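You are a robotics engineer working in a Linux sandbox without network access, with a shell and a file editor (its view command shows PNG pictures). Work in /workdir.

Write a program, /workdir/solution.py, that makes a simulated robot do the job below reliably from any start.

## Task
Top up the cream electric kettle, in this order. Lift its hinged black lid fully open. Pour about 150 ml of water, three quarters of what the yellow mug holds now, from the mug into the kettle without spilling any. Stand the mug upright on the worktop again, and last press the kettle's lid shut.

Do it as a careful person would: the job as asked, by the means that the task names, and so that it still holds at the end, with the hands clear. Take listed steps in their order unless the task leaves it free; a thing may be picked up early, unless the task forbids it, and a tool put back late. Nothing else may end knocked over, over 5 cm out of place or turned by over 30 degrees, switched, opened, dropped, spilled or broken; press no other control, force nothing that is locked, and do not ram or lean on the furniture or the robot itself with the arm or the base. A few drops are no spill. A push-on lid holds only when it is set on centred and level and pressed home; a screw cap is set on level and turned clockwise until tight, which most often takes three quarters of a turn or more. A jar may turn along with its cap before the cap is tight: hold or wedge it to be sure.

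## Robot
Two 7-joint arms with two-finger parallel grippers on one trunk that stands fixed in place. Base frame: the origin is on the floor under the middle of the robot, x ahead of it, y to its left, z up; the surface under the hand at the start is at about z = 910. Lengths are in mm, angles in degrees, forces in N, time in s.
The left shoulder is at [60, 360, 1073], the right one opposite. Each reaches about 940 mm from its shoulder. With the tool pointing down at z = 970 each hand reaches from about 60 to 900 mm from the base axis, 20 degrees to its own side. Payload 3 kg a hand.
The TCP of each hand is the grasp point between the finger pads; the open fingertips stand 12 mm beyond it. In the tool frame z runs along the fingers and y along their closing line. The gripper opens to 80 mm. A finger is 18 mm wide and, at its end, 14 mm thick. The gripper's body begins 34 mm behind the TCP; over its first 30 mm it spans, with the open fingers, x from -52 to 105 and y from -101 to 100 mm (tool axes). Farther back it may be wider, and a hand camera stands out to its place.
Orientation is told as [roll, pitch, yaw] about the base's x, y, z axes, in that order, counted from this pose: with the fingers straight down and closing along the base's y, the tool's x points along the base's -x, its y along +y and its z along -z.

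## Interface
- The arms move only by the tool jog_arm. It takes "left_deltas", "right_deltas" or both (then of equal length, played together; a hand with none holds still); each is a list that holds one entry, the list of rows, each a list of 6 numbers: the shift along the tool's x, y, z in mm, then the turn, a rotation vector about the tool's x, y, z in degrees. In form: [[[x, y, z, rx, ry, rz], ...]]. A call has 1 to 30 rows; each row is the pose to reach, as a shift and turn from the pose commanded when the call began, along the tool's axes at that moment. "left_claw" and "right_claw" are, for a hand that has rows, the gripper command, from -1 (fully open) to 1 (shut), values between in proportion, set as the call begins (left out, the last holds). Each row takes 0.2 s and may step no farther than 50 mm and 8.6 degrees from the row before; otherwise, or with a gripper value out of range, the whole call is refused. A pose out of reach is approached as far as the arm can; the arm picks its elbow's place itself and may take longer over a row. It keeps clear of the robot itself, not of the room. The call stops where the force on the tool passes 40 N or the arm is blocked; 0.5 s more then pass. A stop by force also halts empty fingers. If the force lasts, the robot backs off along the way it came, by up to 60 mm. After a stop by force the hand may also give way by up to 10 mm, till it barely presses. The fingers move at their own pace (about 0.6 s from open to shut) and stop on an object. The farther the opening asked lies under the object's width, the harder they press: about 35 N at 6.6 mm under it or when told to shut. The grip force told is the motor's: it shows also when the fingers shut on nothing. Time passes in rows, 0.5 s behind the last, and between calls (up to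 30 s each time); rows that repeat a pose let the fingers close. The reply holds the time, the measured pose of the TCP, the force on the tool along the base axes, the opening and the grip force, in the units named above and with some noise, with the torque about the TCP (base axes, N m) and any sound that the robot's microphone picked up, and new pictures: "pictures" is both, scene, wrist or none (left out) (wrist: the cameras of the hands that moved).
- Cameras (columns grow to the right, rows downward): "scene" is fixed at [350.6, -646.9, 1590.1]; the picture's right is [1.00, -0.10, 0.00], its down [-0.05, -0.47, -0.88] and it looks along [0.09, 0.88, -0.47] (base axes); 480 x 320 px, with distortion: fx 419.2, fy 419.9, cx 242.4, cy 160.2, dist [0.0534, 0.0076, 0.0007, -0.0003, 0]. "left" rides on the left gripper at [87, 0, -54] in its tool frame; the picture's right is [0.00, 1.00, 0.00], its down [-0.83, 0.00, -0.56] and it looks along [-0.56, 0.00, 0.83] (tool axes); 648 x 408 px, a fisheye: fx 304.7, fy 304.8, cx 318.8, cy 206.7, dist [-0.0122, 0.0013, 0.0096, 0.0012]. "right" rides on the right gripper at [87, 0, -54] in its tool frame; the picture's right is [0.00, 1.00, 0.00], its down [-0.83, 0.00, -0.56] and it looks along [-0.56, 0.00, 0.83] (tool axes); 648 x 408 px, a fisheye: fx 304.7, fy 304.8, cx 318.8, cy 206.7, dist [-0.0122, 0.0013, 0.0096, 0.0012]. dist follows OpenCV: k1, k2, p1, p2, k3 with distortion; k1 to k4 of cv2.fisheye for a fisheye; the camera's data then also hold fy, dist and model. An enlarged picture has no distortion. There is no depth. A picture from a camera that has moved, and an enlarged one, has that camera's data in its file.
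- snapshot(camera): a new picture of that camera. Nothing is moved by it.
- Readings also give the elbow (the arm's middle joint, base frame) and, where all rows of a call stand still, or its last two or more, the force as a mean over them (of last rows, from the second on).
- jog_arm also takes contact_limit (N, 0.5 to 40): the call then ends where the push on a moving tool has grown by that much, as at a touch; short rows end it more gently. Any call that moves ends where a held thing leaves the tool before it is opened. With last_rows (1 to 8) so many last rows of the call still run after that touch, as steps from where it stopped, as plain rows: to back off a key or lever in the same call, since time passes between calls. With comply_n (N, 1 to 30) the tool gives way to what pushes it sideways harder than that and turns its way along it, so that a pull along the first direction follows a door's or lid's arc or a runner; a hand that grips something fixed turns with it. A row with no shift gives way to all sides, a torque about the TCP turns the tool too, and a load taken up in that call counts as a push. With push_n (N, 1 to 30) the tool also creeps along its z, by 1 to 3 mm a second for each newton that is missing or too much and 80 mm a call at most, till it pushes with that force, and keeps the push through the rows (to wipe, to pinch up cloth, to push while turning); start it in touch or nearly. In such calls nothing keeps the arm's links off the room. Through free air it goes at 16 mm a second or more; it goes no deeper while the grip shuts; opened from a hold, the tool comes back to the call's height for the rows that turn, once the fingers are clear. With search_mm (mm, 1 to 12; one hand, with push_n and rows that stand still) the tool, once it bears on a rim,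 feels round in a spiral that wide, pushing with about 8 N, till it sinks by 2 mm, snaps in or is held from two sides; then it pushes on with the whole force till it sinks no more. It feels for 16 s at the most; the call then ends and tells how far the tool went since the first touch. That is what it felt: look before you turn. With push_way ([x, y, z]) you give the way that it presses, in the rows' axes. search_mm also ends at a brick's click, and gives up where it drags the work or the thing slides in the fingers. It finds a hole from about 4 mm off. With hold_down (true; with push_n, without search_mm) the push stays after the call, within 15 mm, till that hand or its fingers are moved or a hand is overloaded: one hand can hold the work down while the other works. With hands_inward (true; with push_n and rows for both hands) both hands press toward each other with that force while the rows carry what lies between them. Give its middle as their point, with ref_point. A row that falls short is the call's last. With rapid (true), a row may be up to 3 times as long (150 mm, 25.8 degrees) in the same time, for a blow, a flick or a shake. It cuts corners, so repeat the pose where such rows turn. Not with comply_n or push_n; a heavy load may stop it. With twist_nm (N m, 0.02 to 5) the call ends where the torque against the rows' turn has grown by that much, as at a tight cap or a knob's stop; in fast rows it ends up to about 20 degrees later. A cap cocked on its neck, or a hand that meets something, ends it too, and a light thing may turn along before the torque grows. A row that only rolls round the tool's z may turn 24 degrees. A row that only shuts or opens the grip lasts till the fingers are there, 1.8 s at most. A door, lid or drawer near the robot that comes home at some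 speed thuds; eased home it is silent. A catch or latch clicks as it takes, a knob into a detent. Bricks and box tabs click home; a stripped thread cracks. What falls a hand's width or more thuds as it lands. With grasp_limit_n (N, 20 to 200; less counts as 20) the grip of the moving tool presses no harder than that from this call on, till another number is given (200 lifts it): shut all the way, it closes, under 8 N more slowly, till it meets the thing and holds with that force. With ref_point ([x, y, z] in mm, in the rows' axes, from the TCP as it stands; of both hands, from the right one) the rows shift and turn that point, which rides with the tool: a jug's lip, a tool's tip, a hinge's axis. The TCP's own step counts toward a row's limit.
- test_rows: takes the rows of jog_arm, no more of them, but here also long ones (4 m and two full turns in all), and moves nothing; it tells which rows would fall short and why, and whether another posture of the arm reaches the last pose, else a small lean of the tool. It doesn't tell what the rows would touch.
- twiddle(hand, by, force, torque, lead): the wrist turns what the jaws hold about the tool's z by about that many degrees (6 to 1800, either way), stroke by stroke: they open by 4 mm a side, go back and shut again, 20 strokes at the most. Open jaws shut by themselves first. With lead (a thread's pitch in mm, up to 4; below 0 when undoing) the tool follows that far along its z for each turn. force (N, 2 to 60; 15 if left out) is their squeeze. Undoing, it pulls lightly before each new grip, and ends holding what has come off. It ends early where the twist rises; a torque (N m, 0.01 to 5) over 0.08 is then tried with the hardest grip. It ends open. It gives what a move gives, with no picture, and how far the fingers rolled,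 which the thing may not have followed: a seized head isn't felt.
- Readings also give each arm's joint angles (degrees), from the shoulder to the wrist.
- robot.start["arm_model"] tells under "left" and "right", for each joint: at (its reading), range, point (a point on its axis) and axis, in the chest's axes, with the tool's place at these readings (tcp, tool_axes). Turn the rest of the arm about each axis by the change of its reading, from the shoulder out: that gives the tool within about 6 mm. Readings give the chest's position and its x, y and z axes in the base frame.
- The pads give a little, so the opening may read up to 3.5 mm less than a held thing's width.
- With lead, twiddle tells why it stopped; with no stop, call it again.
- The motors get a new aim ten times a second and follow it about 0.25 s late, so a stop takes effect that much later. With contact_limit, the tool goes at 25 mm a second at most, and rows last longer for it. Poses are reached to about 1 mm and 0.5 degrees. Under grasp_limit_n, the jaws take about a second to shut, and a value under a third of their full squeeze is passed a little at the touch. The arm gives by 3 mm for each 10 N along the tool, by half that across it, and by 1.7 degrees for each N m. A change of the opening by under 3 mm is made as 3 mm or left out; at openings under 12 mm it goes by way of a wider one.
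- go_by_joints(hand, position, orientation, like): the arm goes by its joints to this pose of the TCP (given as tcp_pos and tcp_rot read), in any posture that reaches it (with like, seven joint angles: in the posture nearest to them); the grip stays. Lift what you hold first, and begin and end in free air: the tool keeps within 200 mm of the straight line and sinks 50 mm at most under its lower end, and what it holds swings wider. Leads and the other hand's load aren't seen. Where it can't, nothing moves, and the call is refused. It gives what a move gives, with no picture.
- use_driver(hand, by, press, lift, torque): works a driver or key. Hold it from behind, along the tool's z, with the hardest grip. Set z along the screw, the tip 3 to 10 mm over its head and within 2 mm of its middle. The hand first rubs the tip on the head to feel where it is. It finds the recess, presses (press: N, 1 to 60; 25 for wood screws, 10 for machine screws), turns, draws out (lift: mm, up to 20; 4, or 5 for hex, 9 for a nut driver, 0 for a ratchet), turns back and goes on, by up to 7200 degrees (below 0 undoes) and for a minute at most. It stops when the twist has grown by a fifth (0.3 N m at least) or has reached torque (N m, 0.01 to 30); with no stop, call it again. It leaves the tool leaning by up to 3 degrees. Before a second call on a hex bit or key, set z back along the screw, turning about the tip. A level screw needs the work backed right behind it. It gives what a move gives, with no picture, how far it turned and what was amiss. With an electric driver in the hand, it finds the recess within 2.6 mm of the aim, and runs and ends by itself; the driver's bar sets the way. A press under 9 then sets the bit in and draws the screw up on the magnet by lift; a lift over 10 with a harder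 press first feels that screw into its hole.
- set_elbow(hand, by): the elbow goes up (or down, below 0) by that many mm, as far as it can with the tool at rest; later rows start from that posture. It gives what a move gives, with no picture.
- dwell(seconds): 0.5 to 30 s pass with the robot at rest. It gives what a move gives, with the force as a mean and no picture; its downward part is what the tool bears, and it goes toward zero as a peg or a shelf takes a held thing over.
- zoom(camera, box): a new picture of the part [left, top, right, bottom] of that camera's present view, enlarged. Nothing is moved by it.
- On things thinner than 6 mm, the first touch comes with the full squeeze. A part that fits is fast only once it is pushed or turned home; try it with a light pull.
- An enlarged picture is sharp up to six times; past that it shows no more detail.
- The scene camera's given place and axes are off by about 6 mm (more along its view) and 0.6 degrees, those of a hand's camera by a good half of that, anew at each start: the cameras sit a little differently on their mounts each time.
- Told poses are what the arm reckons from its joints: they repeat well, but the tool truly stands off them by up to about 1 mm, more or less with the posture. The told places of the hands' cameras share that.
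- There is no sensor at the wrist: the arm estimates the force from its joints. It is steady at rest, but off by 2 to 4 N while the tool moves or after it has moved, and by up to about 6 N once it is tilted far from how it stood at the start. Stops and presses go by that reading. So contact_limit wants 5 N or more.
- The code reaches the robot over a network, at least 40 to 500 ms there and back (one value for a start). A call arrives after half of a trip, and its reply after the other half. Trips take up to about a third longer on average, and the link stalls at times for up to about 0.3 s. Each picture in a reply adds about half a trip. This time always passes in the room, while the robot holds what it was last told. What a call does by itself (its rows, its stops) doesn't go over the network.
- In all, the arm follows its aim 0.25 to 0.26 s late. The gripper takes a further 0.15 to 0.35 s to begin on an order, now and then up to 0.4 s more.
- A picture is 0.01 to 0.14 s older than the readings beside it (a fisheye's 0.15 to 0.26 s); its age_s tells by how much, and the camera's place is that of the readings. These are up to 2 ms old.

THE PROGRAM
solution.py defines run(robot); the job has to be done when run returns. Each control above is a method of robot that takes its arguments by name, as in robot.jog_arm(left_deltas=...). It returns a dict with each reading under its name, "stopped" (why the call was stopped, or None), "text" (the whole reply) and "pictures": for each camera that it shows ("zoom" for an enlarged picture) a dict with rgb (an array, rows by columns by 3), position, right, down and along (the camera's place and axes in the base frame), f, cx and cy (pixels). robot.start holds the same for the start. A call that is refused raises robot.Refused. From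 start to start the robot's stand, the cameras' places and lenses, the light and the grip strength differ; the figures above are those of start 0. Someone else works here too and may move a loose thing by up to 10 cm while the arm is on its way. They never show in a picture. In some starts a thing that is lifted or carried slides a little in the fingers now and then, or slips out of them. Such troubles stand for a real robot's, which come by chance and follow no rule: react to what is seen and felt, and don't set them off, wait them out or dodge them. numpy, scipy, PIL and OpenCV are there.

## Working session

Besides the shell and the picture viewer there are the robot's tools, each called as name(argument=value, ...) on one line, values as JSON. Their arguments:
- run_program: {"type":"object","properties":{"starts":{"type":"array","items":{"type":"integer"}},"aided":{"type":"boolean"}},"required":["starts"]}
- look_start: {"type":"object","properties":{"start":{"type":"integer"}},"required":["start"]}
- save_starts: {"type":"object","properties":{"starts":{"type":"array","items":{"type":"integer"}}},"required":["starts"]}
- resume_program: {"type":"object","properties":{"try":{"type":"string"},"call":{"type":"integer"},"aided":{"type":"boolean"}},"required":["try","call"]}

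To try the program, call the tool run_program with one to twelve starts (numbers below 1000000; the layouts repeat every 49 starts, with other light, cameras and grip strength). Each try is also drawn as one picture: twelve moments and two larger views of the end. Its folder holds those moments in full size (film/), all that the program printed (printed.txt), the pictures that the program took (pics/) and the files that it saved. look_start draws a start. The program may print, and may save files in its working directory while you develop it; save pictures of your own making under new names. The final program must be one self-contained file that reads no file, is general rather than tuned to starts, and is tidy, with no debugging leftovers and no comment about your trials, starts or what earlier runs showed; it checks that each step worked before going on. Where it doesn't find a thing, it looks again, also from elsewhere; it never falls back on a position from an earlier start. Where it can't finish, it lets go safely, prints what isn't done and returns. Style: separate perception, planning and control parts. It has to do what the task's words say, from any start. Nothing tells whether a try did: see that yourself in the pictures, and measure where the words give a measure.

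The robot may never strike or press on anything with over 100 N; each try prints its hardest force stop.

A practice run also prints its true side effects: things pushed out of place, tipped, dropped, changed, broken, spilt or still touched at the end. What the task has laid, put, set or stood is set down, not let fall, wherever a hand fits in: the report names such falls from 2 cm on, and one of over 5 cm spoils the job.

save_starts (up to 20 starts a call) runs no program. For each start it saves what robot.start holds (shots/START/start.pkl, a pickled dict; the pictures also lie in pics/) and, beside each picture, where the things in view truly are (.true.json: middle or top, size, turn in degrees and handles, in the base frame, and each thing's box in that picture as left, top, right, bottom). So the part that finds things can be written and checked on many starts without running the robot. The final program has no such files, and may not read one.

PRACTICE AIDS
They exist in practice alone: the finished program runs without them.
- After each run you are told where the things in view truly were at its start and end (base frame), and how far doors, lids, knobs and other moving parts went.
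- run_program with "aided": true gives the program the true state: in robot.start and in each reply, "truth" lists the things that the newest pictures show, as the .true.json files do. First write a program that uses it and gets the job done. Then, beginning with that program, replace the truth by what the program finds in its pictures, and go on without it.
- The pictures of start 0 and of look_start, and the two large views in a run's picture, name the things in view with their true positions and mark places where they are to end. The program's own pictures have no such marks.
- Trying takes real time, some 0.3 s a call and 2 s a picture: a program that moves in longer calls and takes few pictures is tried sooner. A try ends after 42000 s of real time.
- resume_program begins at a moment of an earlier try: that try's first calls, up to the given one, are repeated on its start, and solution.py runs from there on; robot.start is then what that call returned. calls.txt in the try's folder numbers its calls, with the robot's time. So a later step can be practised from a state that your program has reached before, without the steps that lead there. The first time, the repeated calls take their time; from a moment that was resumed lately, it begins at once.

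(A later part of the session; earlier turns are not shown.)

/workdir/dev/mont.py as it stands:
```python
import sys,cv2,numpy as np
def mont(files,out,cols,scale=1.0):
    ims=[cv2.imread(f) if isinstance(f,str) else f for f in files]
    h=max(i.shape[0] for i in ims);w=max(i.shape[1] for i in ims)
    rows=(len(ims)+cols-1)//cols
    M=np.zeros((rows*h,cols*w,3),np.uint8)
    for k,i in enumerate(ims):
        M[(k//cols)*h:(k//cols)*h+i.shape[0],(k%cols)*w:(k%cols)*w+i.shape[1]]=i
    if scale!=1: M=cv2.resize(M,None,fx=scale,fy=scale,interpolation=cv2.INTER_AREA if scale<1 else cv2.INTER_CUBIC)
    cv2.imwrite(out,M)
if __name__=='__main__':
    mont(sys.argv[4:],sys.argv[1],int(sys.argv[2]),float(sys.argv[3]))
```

```bash
cd /workdir; python3 dev/mont.py dev/m1.png 2 2 shots/6/pics/000_scene.png shots/12/pics/000_scene.png shots/17/pics/000_scene.png shots/15/pics/000_scene.png; for s in 6 12 17 15; do cat shots/$s/pics/000_scene.json; echo; done; cat shots/17/pics/000_scene.true.json; echo; cat shots/4/pics/000_scene.true.json shots/4/pics/000_right.true.json
```

```text
{"position": [282.8, 535.9, 1635.8], "right": [-0.9227, -0.3856, 0.0], "down": [-0.2262, 0.5412, -0.8099], "along": [0.3123, -0.7473, -0.5866], "f": 368.2, "cx": 242.4, "cy": 160.2, "fy": 368.8, "dist": [0.0534, 0.0076, 0.0007, -0.0003, 0], "model": "radial", "age_s": 0.031}
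{"position": [197.9, -849.4, 1949.5], "right": [0.9445, -0.3286, 0.0], "down": [-0.224, -0.644, -0.7315], "along": [0.2404, 0.6909, -0.6819], "f": 419.2, "cx": 242.4, "cy": 160.2, "fy": 419.9, "dist": [0.0534, 0.0076, 0.0007, -0.0003, 0], "model": "radial", "age_s": 0.106}
{"position": [167.6, 606.2, 2076.8], "right": [-0.8566, -0.5159, 0.0], "down": [-0.4221, 0.7009, -0.575], "along": [0.2966, -0.4925, -0.8182], "f": 419.2, "cx": 242.4, "cy": 160.2, "fy": 419.9, "dist": [0.0534, 0.0076, 0.0007, -0.0003, 0], "model": "radial", "age_s": 0.108}
{"position": [77.7, 919.2, 1748.3], "right": [-0.8969, -0.4421, 0.0], "down": [-0.2244, 0.4552, -0.8616], "along": [0.381, -0.7728, -0.5076], "f": 419.2, "cx": 242.4, "cy": 160.2, "fy": 419.9, "dist": [0.0534, 0.0076, 0.0007, -0.0003, 0], "model": "radial", "age_s": 0.124}
{"time_s": 0.0, "things": [{"name": "kettle lid", "centre": [619.0, -85.0, 1125.0], "handles": [[620.0, -101.0, 1148.0]], "moves": "turns", "axis": [-1.0, 0.0, 0.0], "pivot": [620.0, -26.0, 1125.0], "now": -0.0, "shut_open": [0.0, 82.0], "box": [215, 105, 243, 136]}, {"name": "mug", "centre": [399.0, 64.0, 956.0], "size": [117.0, 78.0, 92.0], "yaw": -60.0, "tilt": 0, "foot_top_z": [910.0, 1002.0], "handles": [[425.0, 19.0, 962.0]], "box": [260, 198, 288, 242]}, {"name": "kettle", "centre": [620.0, -57.0, 1024.0], "size": [219.0, 156.0, 196.0], "yaw": 90.0, "tilt": 0, "foot_top_z": [926.0, 1122.0], "handles": [[620.0, 37.0, 1039.0]], "box": [210, 103, 246, 179]}, {"name": "cooker hood high fan button", "centre": [436.0, 305.0, 1683.0], "handles": [[434.0, 305.0, 1683.0]], "moves": "slides", "axis": [1.0, 0.0, 0.0], "now": -0.0, "shut_open": [0.0, 2.0], "box": [184, 85, 193, 97]}, {"name": "cooker hood low fan button", "centre": [436.0, 340.0, 1683.0], "handles": [[434.0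, 340.0, 1683.0]], "moves": "slides", "axis": [1.0, 0.0, 0.0], "now": -0.0, "shut_open": [0.0, 2.0], "box": [168, 101, 178, 113]}, {"name": "cooker hood light button", "centre": [436.0, 390.0, 1683.0], "handles": [[434.0, 390.0, 1683.0]], "moves": "slides", "axis": [1.0, 0.0, 0.0], "now": -0.0, "shut_open": [0.0, 2.0], "box": [144, 128, 154, 140]}, {"name": "left cooker side wall cupboard cupboard door", "centre": [577.0, -101.0, 1834.0], "handles": [[528.0, -363.0, 1560.0]], "moves": "turns", "axis": [0.0, 0.0, -1.0], "pivot": [568.0, 198.0, 1834.0], "now": 0.0, "shut_open": [0.0, 94.0], "box": [170, 0, 282, 66]}]}
{"time_s": 0.0, "things": [{"name": "kettle lid", "centre": [669.0, -85.0, 1125.0], "handles": [[670.0, -101.0, 1148.0]], "moves": "turns", "axis": [-1.0, 0.0, 0.0], "pivot": [670.0, -26.0, 1125.0], "now": -0.0, "shut_open": [0.0, 82.0], "box": [335, 153, 395, 210]}, {"name": "mug", "centre": [449.0, 64.0, 956.0], "size": [117.0, 78.0, 92.0], "yaw": -60.0, "tilt": 0, "foot_top_z": [910.0, 1002.0], "handles": [[475.0, 19.0, 962.0]], "box": [223, 117, 260, 163]}, {"name": "kettle", "centre": [670.0, -57.0, 1024.0], "size": [219.0, 156.0, 196.0], "yaw": 90.0, "tilt": 0, "foot_top_z": [926.0, 1122.0], "handles": [[670.0, 37.0, 1039.0]], "box": [310, 126, 389, 227]}, {"name": "toaster lever", "centre": [651.0, -450.0, 1036.0], "handles": [[532.0, -450.0, 1073.0]], "moves": "slides", "axis": [0.0, 0.0, -1.0], "now": -0.0, "shut_open": [0.0, 76.0]}, {"name": "toaster", "centre": [682.0, -450.0, 1005.0], "size": [170.0, 270.0, 190.0], "yaw": -90.0, "tilt": 0, "foot_top_z": [910.0, 1100.0], "box": [376, 305, 432, 322]}, {"name": "toaster browning dial", "centre": [542.0, -480.0, 948.0], "handles": [[541.0, -480.0, 948.0]], "moves": "turns", "axis": [1.0, 0.0, 0.0], "pivot":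 [548.0, -480.0, 948.0], "now": 100.0, "shut_open": [0.0, 250.0]}, {"name": "toaster socket switch", "centre": [941.0, -350.0, 1163.0], "handles": [[937.0, -350.0, 1163.0]], "moves": "turns", "axis": [0.0, -1.0, 0.0], "pivot": [944.0, -350.0, 1164.0], "now": 10.0, "shut_open": [-10.0, 10.0]}]}{"time_s": 0.0, "things": [{"name": "kettle lid", "centre": [669.0, -85.0, 1125.0], "handles": [[670.0, -101.0, 1148.0]], "moves": "turns", "axis": [-1.0, 0.0, 0.0], "pivot": [670.0, -26.0, 1125.0], "now": -0.0, "shut_open": [0.0, 82.0], "box": [452, 179, 528, 255]}, {"name": "mug", "centre": [449.0, 64.0, 956.0], "size": [117.0, 78.0, 92.0], "yaw": -60.0, "tilt": 0, "foot_top_z": [910.0, 1002.0], "handles": [[475.0, 19.0, 962.0]], "box": [500, 10, 589, 88]}, {"name": "kettle", "centre": [670.0, -57.0, 1024.0], "size": [219.0, 156.0, 196.0], "yaw": 90.0, "tilt": 0, "foot_top_z": [926.0, 1122.0], "handles": [[670.0, 37.0, 1039.0]], "box": [398, 112, 545, 245]}, {"name": "toaster lever", "centre": [651.0, -450.0, 1036.0], "handles": [[532.0, -450.0, 1073.0]], "moves": "slides", "axis": [0.0, 0.0, -1.0], "now": -0.0, "shut_open": [0.0, 76.0], "box": [185, 85, 252, 231]}, {"name": "toaster", "centre": [682.0, -450.0, 1005.0], "size": [170.0, 270.0, 190.0], "yaw": -90.0, "tilt": 0, "foot_top_z": [910.0, 1100.0], "box": [153, 81, 292, 279]}, {"name": "toaster browning dial", "centre": [542.0, -480.0, 948.0], "handles": [[541.0, -480.0, 948.0]], "moves": "turns", "axis": [1.0, 0.0, 0.0], "pivot": [548.0, -480.0, 948.0], "now": 100.0, "shut_open": [0.0, 250.0], "box": [205, 81, 222, 90]}, {"name": "toaster socket switch", "centre": [941.0, -350.0, 1163.0], "handles": [[937.0, -350.0, 1163.0]], "moves": "turns", "axis": [0.0, -1.0, 0.0], "pivot": [944.0, -350.0, 1164.0], "now": 10.0, "shut_open":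 [-10.0, 10.0], "box": [291, 352, 300, 364]}]}
```

View /workdir/dev/m1.png

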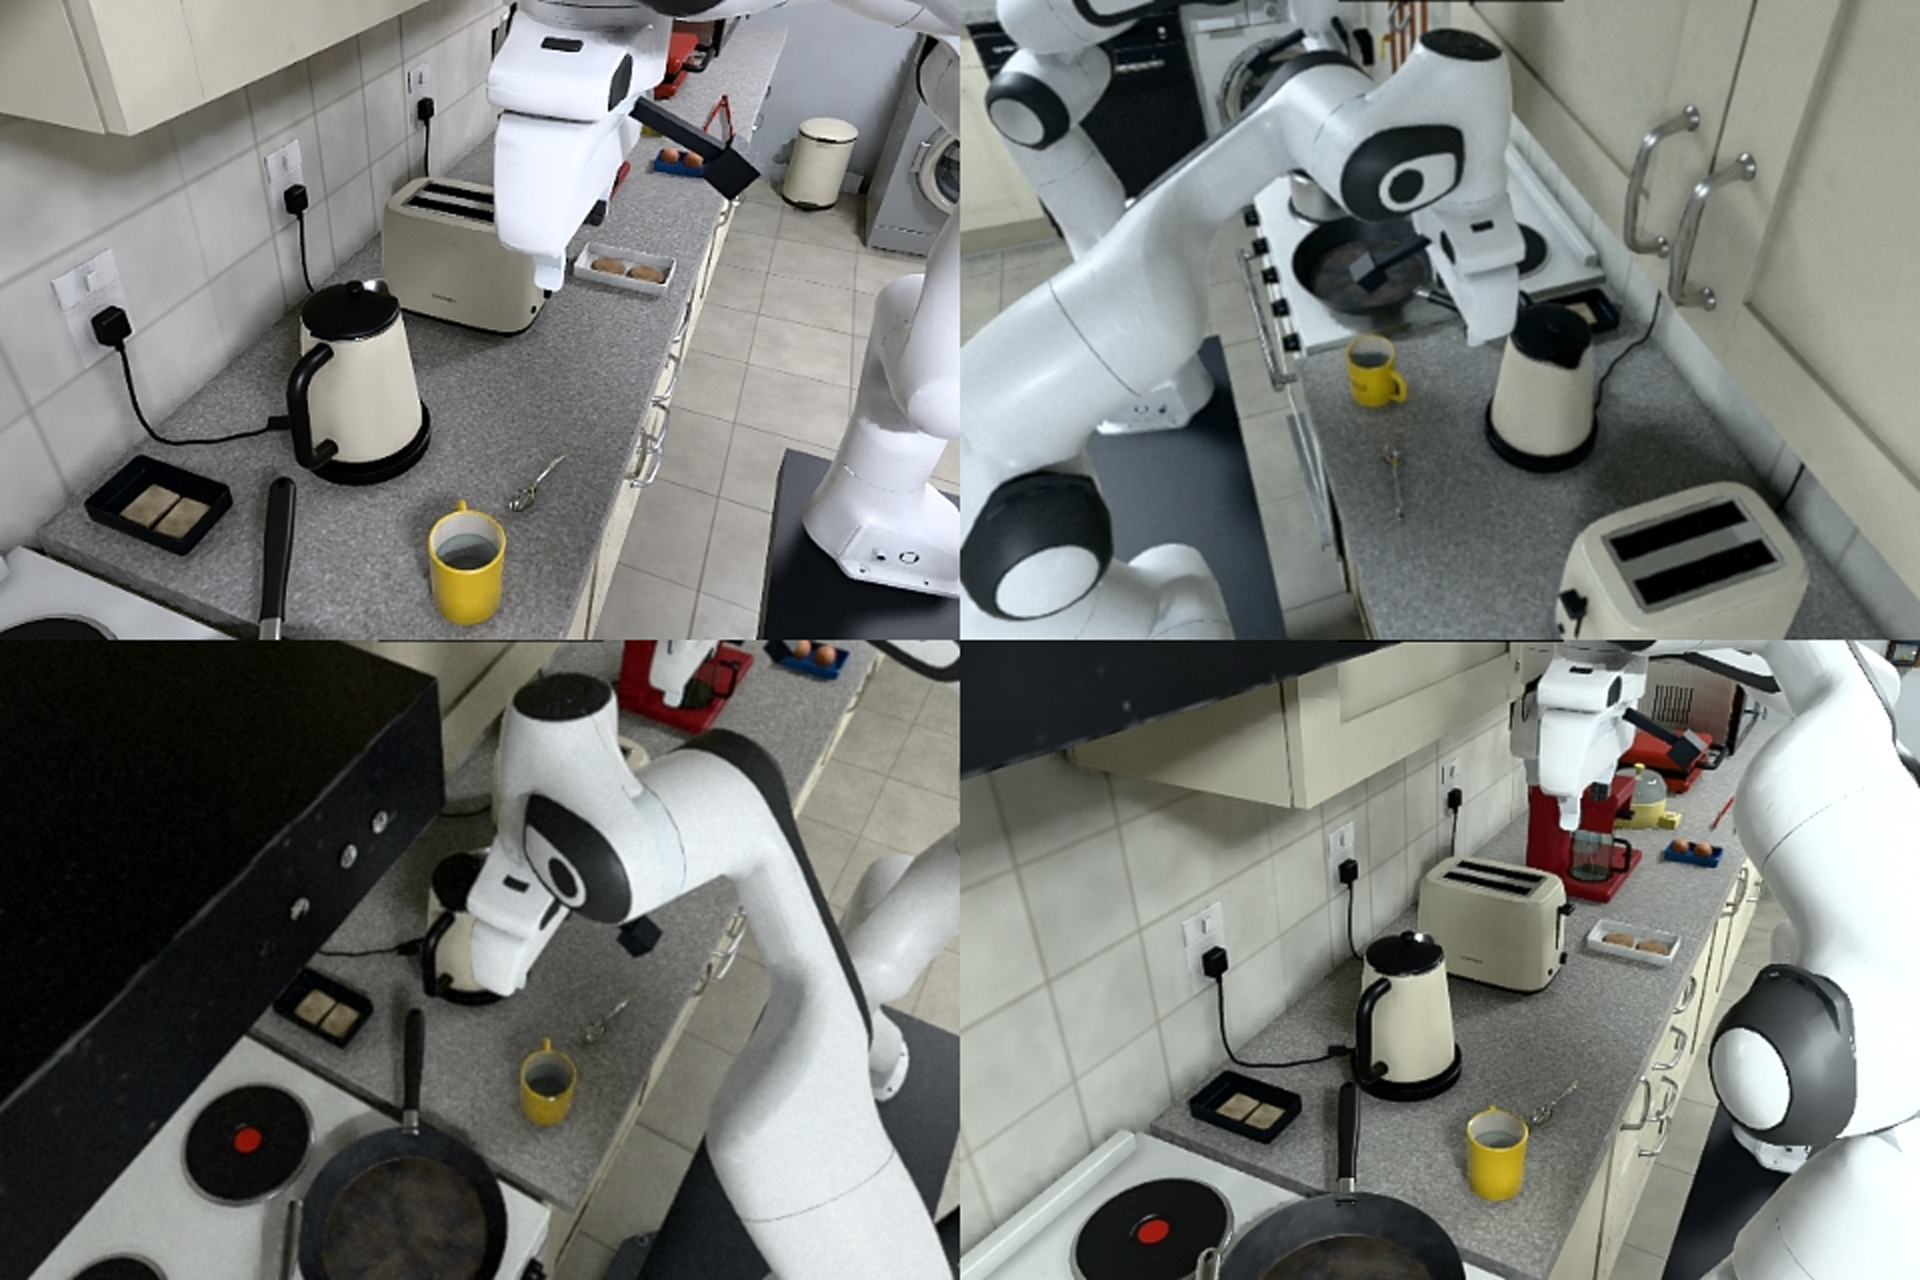

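```bash
cd /workdir; cat > dev/geo.py <<'E'
import numpy as np, cv2, json
from scipy.spatial.transform import Rotation as Rot
R0=np.diag([-1.,1,-1])
def rot_from_rpy(r): return Rot.from_euler('xyz',r,degrees=True).as_matrix()@R0
def rpy(R): return Rot.from_matrix(R@R0.T).as_euler('xyz',degrees=True)
class Cam:
    def __init__(s,p):
        s.o=np.array(p['position'],float); A=np.array([p['right'],p['down'],p['along']],float)
        u,_,v=np.linalg.svd(A); s.A=u@v
        s.f=p['f'];s.fy=p.get('fy',p['f']);s.cx=p['cx'];s.cy=p['cy'];s.model=p.get('model');s.dist=np.array(p.get('dist',[0]*5),float)
        s.K=np.array([[s.f,0,s.cx],[0,s.fy,s.cy],[0,0,1]]); s.rgb=p.get('rgb')
    def proj(s,P):
        P=np.asarray(P,float);c=(P.reshape(-1,3)-s.o)@s.A.T
        if s.model=='fisheye':
            r=np.hypot(c[:,0],c[:,1]);t=np.arctan2(r,c[:,2]);k=s.dist
            td=t*(1+k[0]*t**2+k[1]*t**4+k[2]*t**6+k[3]*t**8); xy=c[:,:2]*(td/np.maximum(r,1e-9))[:,None]
            uv=xy*[s.f,s.fy]+[s.cx,s.cy]
        else: uv=cv2.projectPoints(c,np.zeros(3),np.zeros(3),s.K,s.dist)[0][:,0]
        return uv.reshape(P.shape[:-1]+(2,))
    def ray(s,uv):
        uv=np.asarray(uv,float);q=uv.reshape(-1,1,2)
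        if s.model=='fisheye':
            xy=(q[:,0]-[s.cx,s.cy])/[s.f,s.fy];td=np.hypot(*xy.T);t=td.copy();k=s.dist
            for _ in range(20): t=td/(1+k[0]*t**2+k[1]*t**4+k[2]*t**6+k[3]*t**8)
            d=np.c_[xy*(np.sin(t)/np.maximum(td,1e-9))[:,None],np.cos(t)]
        else:
            xy=cv2.undistortPoints(q,s.K,s.dist)[:,0];d=np.c_[xy,np.ones(len(xy))];d/=np.linalg.norm(d,axis=1)[:,None]
        return (d@s.A).reshape(uv.shape[:-1]+(3,))
    def atz(s,uv,z):
        d=s.ray(uv);return s.o+d*((z-s.o[2])/d[...,2])[...,None]
def load(png):
    p=json.load(open(png[:-4]+'.json'));p['rgb']=cv2.imread(png)[:,:,::-1].copy();return Cam(p)
def tri(os,ds):
    A=np.zeros((3,3));b=np.zeros(3)
    for o,d in zip(os,ds):
        M=np.eye(3)-np.outer(d,d);A+=M;b+=M@o
    p=np.linalg.solve(A,b);return p,[np.linalg.norm(np.cross(p-o,d)) for o,d in zip(os,ds)]
E
cd dev; python3 - <<'E'
from geo import *
off={6:(100,-50),15:(0,0),9:(50,-50),5:(0,0),13:(50,-100),17:(0,-50)}
obs={6:(63.5,67.5),15:(172.5,83.5),5:(180,87),13:(168,112)}
os=[];ds=[]
for s,uv in obs.items():
    c=load(f'../shots/{s}/pics/000_scene.png');os.append(c.o-[*off[s],0]);ds.append(c.ray(uv))
print(tri(os[:2],ds[:2]),tri(os,ds))
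for o,d in zip(os,ds): print(o+d*(568-o[0])/d[0])
c=load('../shots/17/pics/000_scene.png')
for uv in [(218,19),(221,84)]:
    d=c.ray(uv);o=c.o-[0,-50,0];print(o+d*(436-o[0])/d[0])
E
```

```text
(array([ 554.61815192,  265.8484605 , 1456.95631737]), [np.float64(1.4320736911871863), np.float64(1.4320736911870153)]) (array([ 458.7000126 ,  347.38377366, 1513.25676544]), [np.float64(8.756135022656819), np.float64(31.98509702366872), np.float64(12.431625701148109), np.float64(25.353184515546047)])
[ 568.          254.24815164 1452.07662773]
[ 568.          247.42444839 1447.18998453]
[ 568.           46.85035177 1409.14348253]
[ 568.          142.28424459 1379.10432086]
[ 436.          272.27830665 1732.06782599]
[ 436.          274.14271004 1616.96358486]
```

```bash
cd /workdir; cat > dev/base.py <<'E'
import numpy as np, cv2, pickle, time
from scipy.spatial.transform import Rotation as Rot
R0=np.diag([-1.,1,-1])
def rot_from_rpy(r): return Rot.from_euler('xyz',r,degrees=True).as_matrix()@R0
def rpy(R): return Rot.from_matrix(R@R0.T).as_euler('xyz',degrees=True)
def rv(v): return Rot.from_rotvec(v,degrees=True).as_matrix()
def unit(v): v=np.array(v,float); return v/np.linalg.norm(v)
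def frame(z,x):
    z=unit(z);x=np.array(x,float);x=unit(x-z*(x@z));return np.c_[x,np.cross(z,x),z]
def brief(r,h):
    return f"t={r['t']} {h} p={r[h+'_tcp_pos']} r={r[h+'_tcp_rot']} F={r[h+'_wrist_force']} T={r[h+'_torque']} w={r[h+'_grip_width']} g={r[h+'_grip_force']} q={r[h+'_joint angles']} stop={r['stopped']}"
class Arm:
    def __init__(s,robot,h):
        s.robot=robot;s.h=h;s.last=robot.start;s.sync(robot.start)
    def sync(s,r):
        s.p=np.array(r[s.h+'_tcp_pos'],float);s.R=rot_from_rpy(r[s.h+'_tcp_rot'])
    def play(s,poses,claw=None,**kw):
        for i in range(0,len(poses),30):
            ch=poses[i:i+30]
            rows=[[*(s.R.T@(p-s.p)),*Rot.from_matrix(s.R.T@R).as_rotvec(degrees=True)] for p,R in ch]
            a={s.h+'_deltas':[[[float(x) for x in r] for r in rows]]}
            if claw is not None:a[s.h+'_claw']=claw
            r=s.robot.jog_arm(**a,**kw);s.last=r
            print(brief(r,s.h)); 
            extra=[l for l in r['text'].split('\n') if not l.startswith(('t:','left_','right_','chest','pictures'))]
            if extra: print('    ',extra)
            if r['stopped'] or 'comply_n' in kw or 'push_n' in kw: s.sync(r)
            else: s.p,s.R=np.array(ch[-1][0],float),ch[-1][1]
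            if r['stopped']: break
        return r
    def move(s,p=None,R=None,v=30,w=6,**kw):
        p=s.p if p is None else np.array(p,float);R=s.R if R is None else R
        d=Rot.from_matrix(s.R.T@R).as_rotvec(degrees=True)
        n=int(max(1,np.ceil(np.linalg.norm(p-s.p)/v),np.ceil(np.linalg.norm(d)/w)))
        return s.play([(s.p+(p-s.p)*k/n,s.R@rv(d*k/n)) for k in range(1,n+1)],**kw)
    def joints(s,p,R,like=None):
        kw={} if like is None else {'like':[float(x) for x in like]}
        r=s.robot.go_by_joints(hand=s.h,position=[float(x) for x in p],orientation=[float(x) for x in rpy(R)],**kw)
        print('GBJ',brief(r,s.h));s.sync(r);s.last=r;return r
def things(r): return {t['name']:t for t in r.get('truth',[])}
E
cat > dev/e1.py <<'E'
def run(robot):
    import os,sys
    print(os.getcwd(),os.listdir('.'),os.path.exists('/workdir/dev'))
    print(type(robot.start.get('truth')),robot.start.get('truth'))
    L=Arm(robot,'left');Rr=Arm(robot,'right')
    # right hand looks at the lid
    R=rot_from_rpy([0,-45,0])
    Rr.move([480,-120,1260],R)
    L.move([380,300,1300])
    r=Rr.move([560,-45,1240],R,pictures='both')
    print(r['text'])
    z=robot.zoom(camera='right',box=[220,0,420,200]); print(z['text'],{k:(v if k!='rgb' else v.shape) for k,v in z['pictures']['zoom'].items()})
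    R=rot_from_rpy([0,-25,0])
    r=Rr.move([540,-45,1170],R,pictures='both')
    z=robot.zoom(camera='right',box=[220,150,420,350])
    Rr.move([450,-200,1300],rot_from_rpy([0,0,0]))
    L.move([470,131,1100],pictures='both')
    z=robot.zoom(camera='left',box=[200,0,440,220])
    L.move([330,131,1050],rot_from_rpy([0,-20,0]),pictures='both')
    z=robot.zoom(camera='left',box=[200,100,440,320])
    z=robot.zoom(camera='scene',box=[195,205,275,275])
    z=robot.zoom(camera='scene',box=[315,180,410,260])
E
cat dev/base.py dev/e1.py > solution.py
```

```text
(no output)
```

run_program(starts=[0], aided=true)

```text
start 0: the program ran to its end; ended at 14 s after 13 calls; force stops 0; side effects: none; picture: runs/003_start0/film.png
truly, at the start (base frame, mm): kettle lid middle [619.0, -35.0, 1125.0], turned to -0.0 degrees (shut 0.0, open 82.0); mug middle [399.0, 114.0, 956.0], turned -60.0 degrees; kettle middle [620.0, -7.0, 1024.0], turned 90.0 degrees; cooker side unit worktop top [588.0, -1150.0, 910.0], turned -90.0 degrees; toaster lever middle [601.0, -400.0, 1036.0], slid to -0.0 (shut 0.0, open 76.0)
truly, at the end (base frame, mm): kettle lid middle [619.0, -35.0, 1125.0], turned to -0.0 degrees (shut 0.0, open 82.0); mug middle [399.0, 114.0, 956.0], turned -60.0 degrees; kettle middle [620.0, -7.0, 1024.0], turned 90.0 degrees; cooker side unit worktop top [588.0, -1150.0, 910.0], turned -90.0 degrees; teaspoon middle [370.0, -60.0, 917.0], turned 80.0 degrees; cooker oven dial middle [290.0, 345.0, 857.0], turned to 0.0 degrees (shut 0.0, open 260.0); frying pan middle [502.0, 331.0, 963.0], turned -60.0 degrees; kettle base middle [620.0, -38.0, 921.0], turned 90.0 degrees; toaster lever middle [601.0, -400.0, 1036.0], slid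 to -0.0 (shut 0.0, open 76.0); cooker front right knob middle [290.0, 449.0, 857.0], turned to 180.0 degrees (shut 180.0, open 0.0); toaster cancel button middle [495.0, -370.0, 948.0], slid to -0.0 (shut 0.0, open 2.0); toaster middle [632.0, -400.0, 1005.0], turned -90.0 degrees; toaster browning dial middle [492.0, -430.0, 948.0], turned to 100.0 degrees (shut 0.0, open 250.0); tea bag middle [743.0, 175.0, 918.0], turned -88.0 degrees
truly, parts that move: kettle lid turns from 0 (shut) to 82 (open) degrees: -0 at the start, -0 to -0 on the way, -0 at the end; toaster lever slides from 0 (shut) to 76 (open) mm: -0 at the start, -0 to -0 on the way, -0 at the end; kettle switch turns from 0 (shut) to 14 (open) degrees: 0 at the start, 0 to 0 on the way, 0 at the end; toaster browning dial turns from 0 (shut) to 250 (open) degrees: 100 at the start, 100 to 100 on the way, 100 at the end; kettle base socket switch turns from -10 (shut) to 10 (open) degrees: 10 at the start, 10 to 10 on the way, 10 at the end; toaster socket switch turns from -10 (shut) to 10 (open) degrees: 10 at the start, 10 to 10 on the way, 10 at the end; toaster cancel button slides from 0 (shut) to 2 (open) mm: -0 at the start, -0 to -0 on the way, -0 at the end; cooker oven dial turns from 0 (shut) to 260 (open) degrees: 0 at the start, 0 to 0 on the way, 0 at the end
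-0.1] F=[0.7, -0.5, 0.0] T=[-0.11, -0.06, 0.21] w=79.9 g=0.1 q=[7.0, -38.4, 2.2, 120.4, 1.5, 97.9, 8.8] stop=None
     ["left joints allow a turn about the tool's z of: [320.0, -220.0]", 'the left wrist leant on something, up to 25 N']
t=5.2 right p=[559.6, -45.9, 1240.1] r=[-0.1, -44.9, 0.2] F=[1.7, 0.0, 1.5] T=[-0.02, 0.23, 0.0] w=79.9 g=0.0 q=[-3.8, -16.5, 36.2, 122.7, -25.0, 35.0, 50.5] stop=None
     ["right joints allow a turn about the tool's z of: [120.0, -270.0]"]
t: 5.2
left_tcp_pos: [380.0, 299.6, 1300.1]
left_tcp_rot: [0.0, -0.1, -0.1]
left_wrist_force: [0.8, 0.3, -1.5]
left_torque: [-0.12, 0.06, 0.24]
left_grip_width: 79.9
left_grip_force: 0.0
left_joint angles: [7.0, -38.4, 2.2, 120.4, 1.4, 97.9, 8.9]
left_elbow: [-71.3, 372.9, 1372.0]
right_tcp_pos: [559.6, -45.9, 1240.1]
right_tcp_rot: [-0.1, -44.9, 0.2]
right_wrist_force: [1.7, 0.0, 1.5]
right_torque: [-0.02, 0.23, 0.0]
right_grip_width: 79.9
right_grip_force: 0.0
right_joint angles: [-3.8, -16.5, 36.2, 122.7, -25.0, 35.0, 50.5]
right_elbow: [36.8, -310.0, 1395.1]
right joints allow a turn about the tool's z of: [120.0, -270.0]
chest position: [-0.2, -0.3, 1072.9]
chest axes: [[1.0, 0.0, 0.0002], [0.0, 1.0, 0.0002], [-0.0002, -0.0002, 1.0]]
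2.56 times; it has an f, cx and cy of its own {'position': array([ 460.9,  -45.5, 1216.1]), 'right': array([-0.0014,  1.    , -0.0027]), 'down': array([0.1898, 0.0028, 0.9818]), 'along': array([ 9.818e-01,  8.000e-04, -1.898e-01]), 'f': 781.4, 'cx': 319.7, 'cy': 664.9, 'age_s': 0.152, 'rgb': (648, 648, 3)}
t=6.8 right p=[539.3, -44.6, 1169.9] r=[-0.2, -24.9, -0.1] F=[0.2, -0.5, 1.0] T=[-0.02, 0.01, -0.09] w=79.9 g=0.1 q=[1.3, -10.6, 33.4, 120.7, -11.3, 48.3, 41.5] stop=None
     ["right joints allow a turn about the tool's z of: [80.0, -250.0]"]
t=9.2 right p=[449.0, -199.8, 1299.7] r=[-0.1, 0.0, -0.1] F=[0.0, 0.5, 2.4] T=[0.02, 0.11, -0.02] w=79.9 g=0.1 q=[2.1, -23.4, 15.2, 108.1, 6.0, 94.6, 16.6] stop=None
     ["right joints allow a turn about the tool's z of: [110.0, -240.0]"]
t=11.8 left p=[471.0, 130.7, 1099.8] r=[0.1, 0.0, -0.1] F=[0.0, 1.0, 0.1] T=[-0.17, -0.02, 0.06] w=79.9 g=0.1 q=[10.6, -15.2, 17.3, 130.2, 4.9, 64.4, 25.2] stop=None
     ["left joints allow a turn about the tool's z of: [240.0, -100.0]"]
t=13.6 left p=[330.3, 131.1, 1049.2] r=[-0.3, -20.3, 0.3] F=[0.2, 0.0, -1.6] T=[-0.11, -0.12, 0.25] w=79.9 g=0.0 q=[20.4, -46.5, 26.9, 165.0, 8.6, 42.8, 37.1] stop=None
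     ["left joints allow a turn about the tool's z of: [300.0, -120.0]"]
```

```bash
cd /workdir; ls runs/003_start0 runs/003_start0/pics; head -c 2500 runs/003_start0/printed.txt; cat runs/003_start0/calls.txt | cut -c1-200; python3 dev/mont.py dev/m1.png 3 1 runs/003_start0/pics/*zoom*.png;  python3 dev/mont.py dev/m2.png 3 1 $(ls runs/003_start0/pics/*.png | grep -v zoom)
```

```text
runs/003_start0:
calls.txt
film
film.png
pics
printed.txt
solution.py

runs/003_start0/pics:
000_left.json
000_left.png
000_right.json
000_right.png
000_scene.json
000_scene.png
003_right.json
003_right.png
003_scene.json
003_scene.png
004_zoom.json
004_zoom.png
005_right.json
005_right.png
005_scene.json
005_scene.png
006_zoom.json
006_zoom.png
008_left.json
008_left.png
008_scene.json
008_scene.png
009_zoom.json
009_zoom.png
010_left.json
010_left.png
010_scene.json
010_scene.png
011_zoom.json
011_zoom.png
012_zoom.json
012_zoom.png
013_zoom.json
013_zoom.png
/workdir/runs/003_start0 ['.link', 'solution.py', 'printed.txt', 'pics'] True
<class 'list'> [{'name': 'kettle lid', 'centre': [619.0, -35.0, 1125.0], 'handles': [[620.0, -51.0, 1148.0]], 'moves': 'turns', 'axis': [-1.0, 0.0, 0.0], 'pivot': [620.0, 24.0, 1125.0], 'now': -0.0, 'shut_open': [0.0, 82.0]}, {'name': 'mug', 'centre': [399.0, 114.0, 956.0], 'size': [117.0, 78.0, 92.0], 'yaw': -60.0, 'tilt': 0, 'foot_top_z': [910.0, 1002.0], 'handles': [[425.0, 69.0, 962.0]]}, {'name': 'kettle', 'centre': [620.0, -7.0, 1024.0], 'size': [219.0, 156.0, 196.0], 'yaw': 90.0, 'tilt': 0, 'foot_top_z': [926.0, 1122.0], 'handles': [[620.0, 87.0, 1039.0]]}, {'name': 'cooker side unit worktop', 'top': [588.0, -1150.0, 910.0], 'size': [2792.0, 596.0], 'yaw': -90.0}, {'name': 'toaster lever', 'centre': [601.0, -400.0, 1036.0], 'handles': [[482.0, -400.0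, 1073.0]], 'moves': 'slides', 'axis': [0.0, 0.0, -1.0], 'now': -0.0, 'shut_open': [0.0, 76.0]}]
t=2.2 right p=[480.0, -120.5, 1260.8] r=[-0.1, -45.1, 0.2] F=[0.5, 0.4, 3.0] T=[-0.16, 0.24, -0.01] w=79.9 g=0.0 q=[7.2, -36.4, 22.8, 138.5, -13.4, 36.4, 38.5] stop=None
     ["right joints allow a turn about the tool's z of: [130.0, -280.0]"]
t=3.8 left p=[380.3, 299.7, 1300.1] r=[-0.1, -0.1, -0.1] F=[0.7, -0.5, 0.0] T=[-0.11, -0.06, 0.21] w=79.9 g=0.1 q=[7.0, -38.4, 2.2, 120.4, 1.5, 97.9, 8.8] stop=None
     ["left joints allow a turn about the tool's z of: [320.0, -220.0]", 'the left wrist leant on something, up to 25 N']
t=5.2 right p=[559.6, -45.9, 1240.1] r=[-0.1, -44.9, 0.2] F=[1.7, 0.0, 1.5] T=[-0.02, 0.23, 0.0] w=79.9 g=0.0 q=[-3.8, -16.5, 36.2, 122.7, -25.0, 35.0, 50.5] stop=None
     ["right joints allow a turn about the tool's z of: [120.0, -270.0]"]
t: 5.2
left_tcp_pos: [380.0, 299.6, 1300.1]
left_tcp_rot: [0.0, -0.1, -0.1]
left_wrist_force: [0.8, 0.3, -1.5]
left_torque: [-0.12, 0.06, 0.24]
left_grip_width: 79.9
left_grip_force: 0.0
left_joint angles: [7.0, -38.4, 2.2, 120.4, 1.4, 97.9, 8.9]
left_elbow: [-71.3, 372.9, 1372.0]
right_tcp_pos: [559.6, -45.9, 1240.1]
right_tcp_rot: [-0.1, -44.9, 0.2]
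right_wrist_force: [1.7, 0.0, 1.5]
right_torque: [-0.02, 0.23, 0.0]
right_grip_width: 79.9
right_grip_force: 0.0
right_joint angles: [-3.8, -16.5, 36.2, 122.7, -25.0, 35.0, 50.5]
right_elbow: [36.8, -310.0, 1395.1]
right joints allow a turn about the tool's z of: [120.0, -270.0]
chest position: [-0.2, -0.3, 1072.9]
chest axes: [[1.0, 0.0, 0.0002], [0.0, 1.0, 0.0002], [-0.0002, -0.0002, 1.0]]
2.56 times; it has an f, cx and cy o1 2.2 s jog_arm
2 3.8 s jog_arm
3 5.2 s jog_arm
4 5.3 s zoom
5 6.8 s jog_arm
6 7.0 s zoom
7 9.2 s jog_arm
8 11.8 s jog_arm
9 12.0 s zoom
10 13.6 s jog_arm
11 13.8 s zoom
12 13.9 s zoom
13 14.1 s zoom
```

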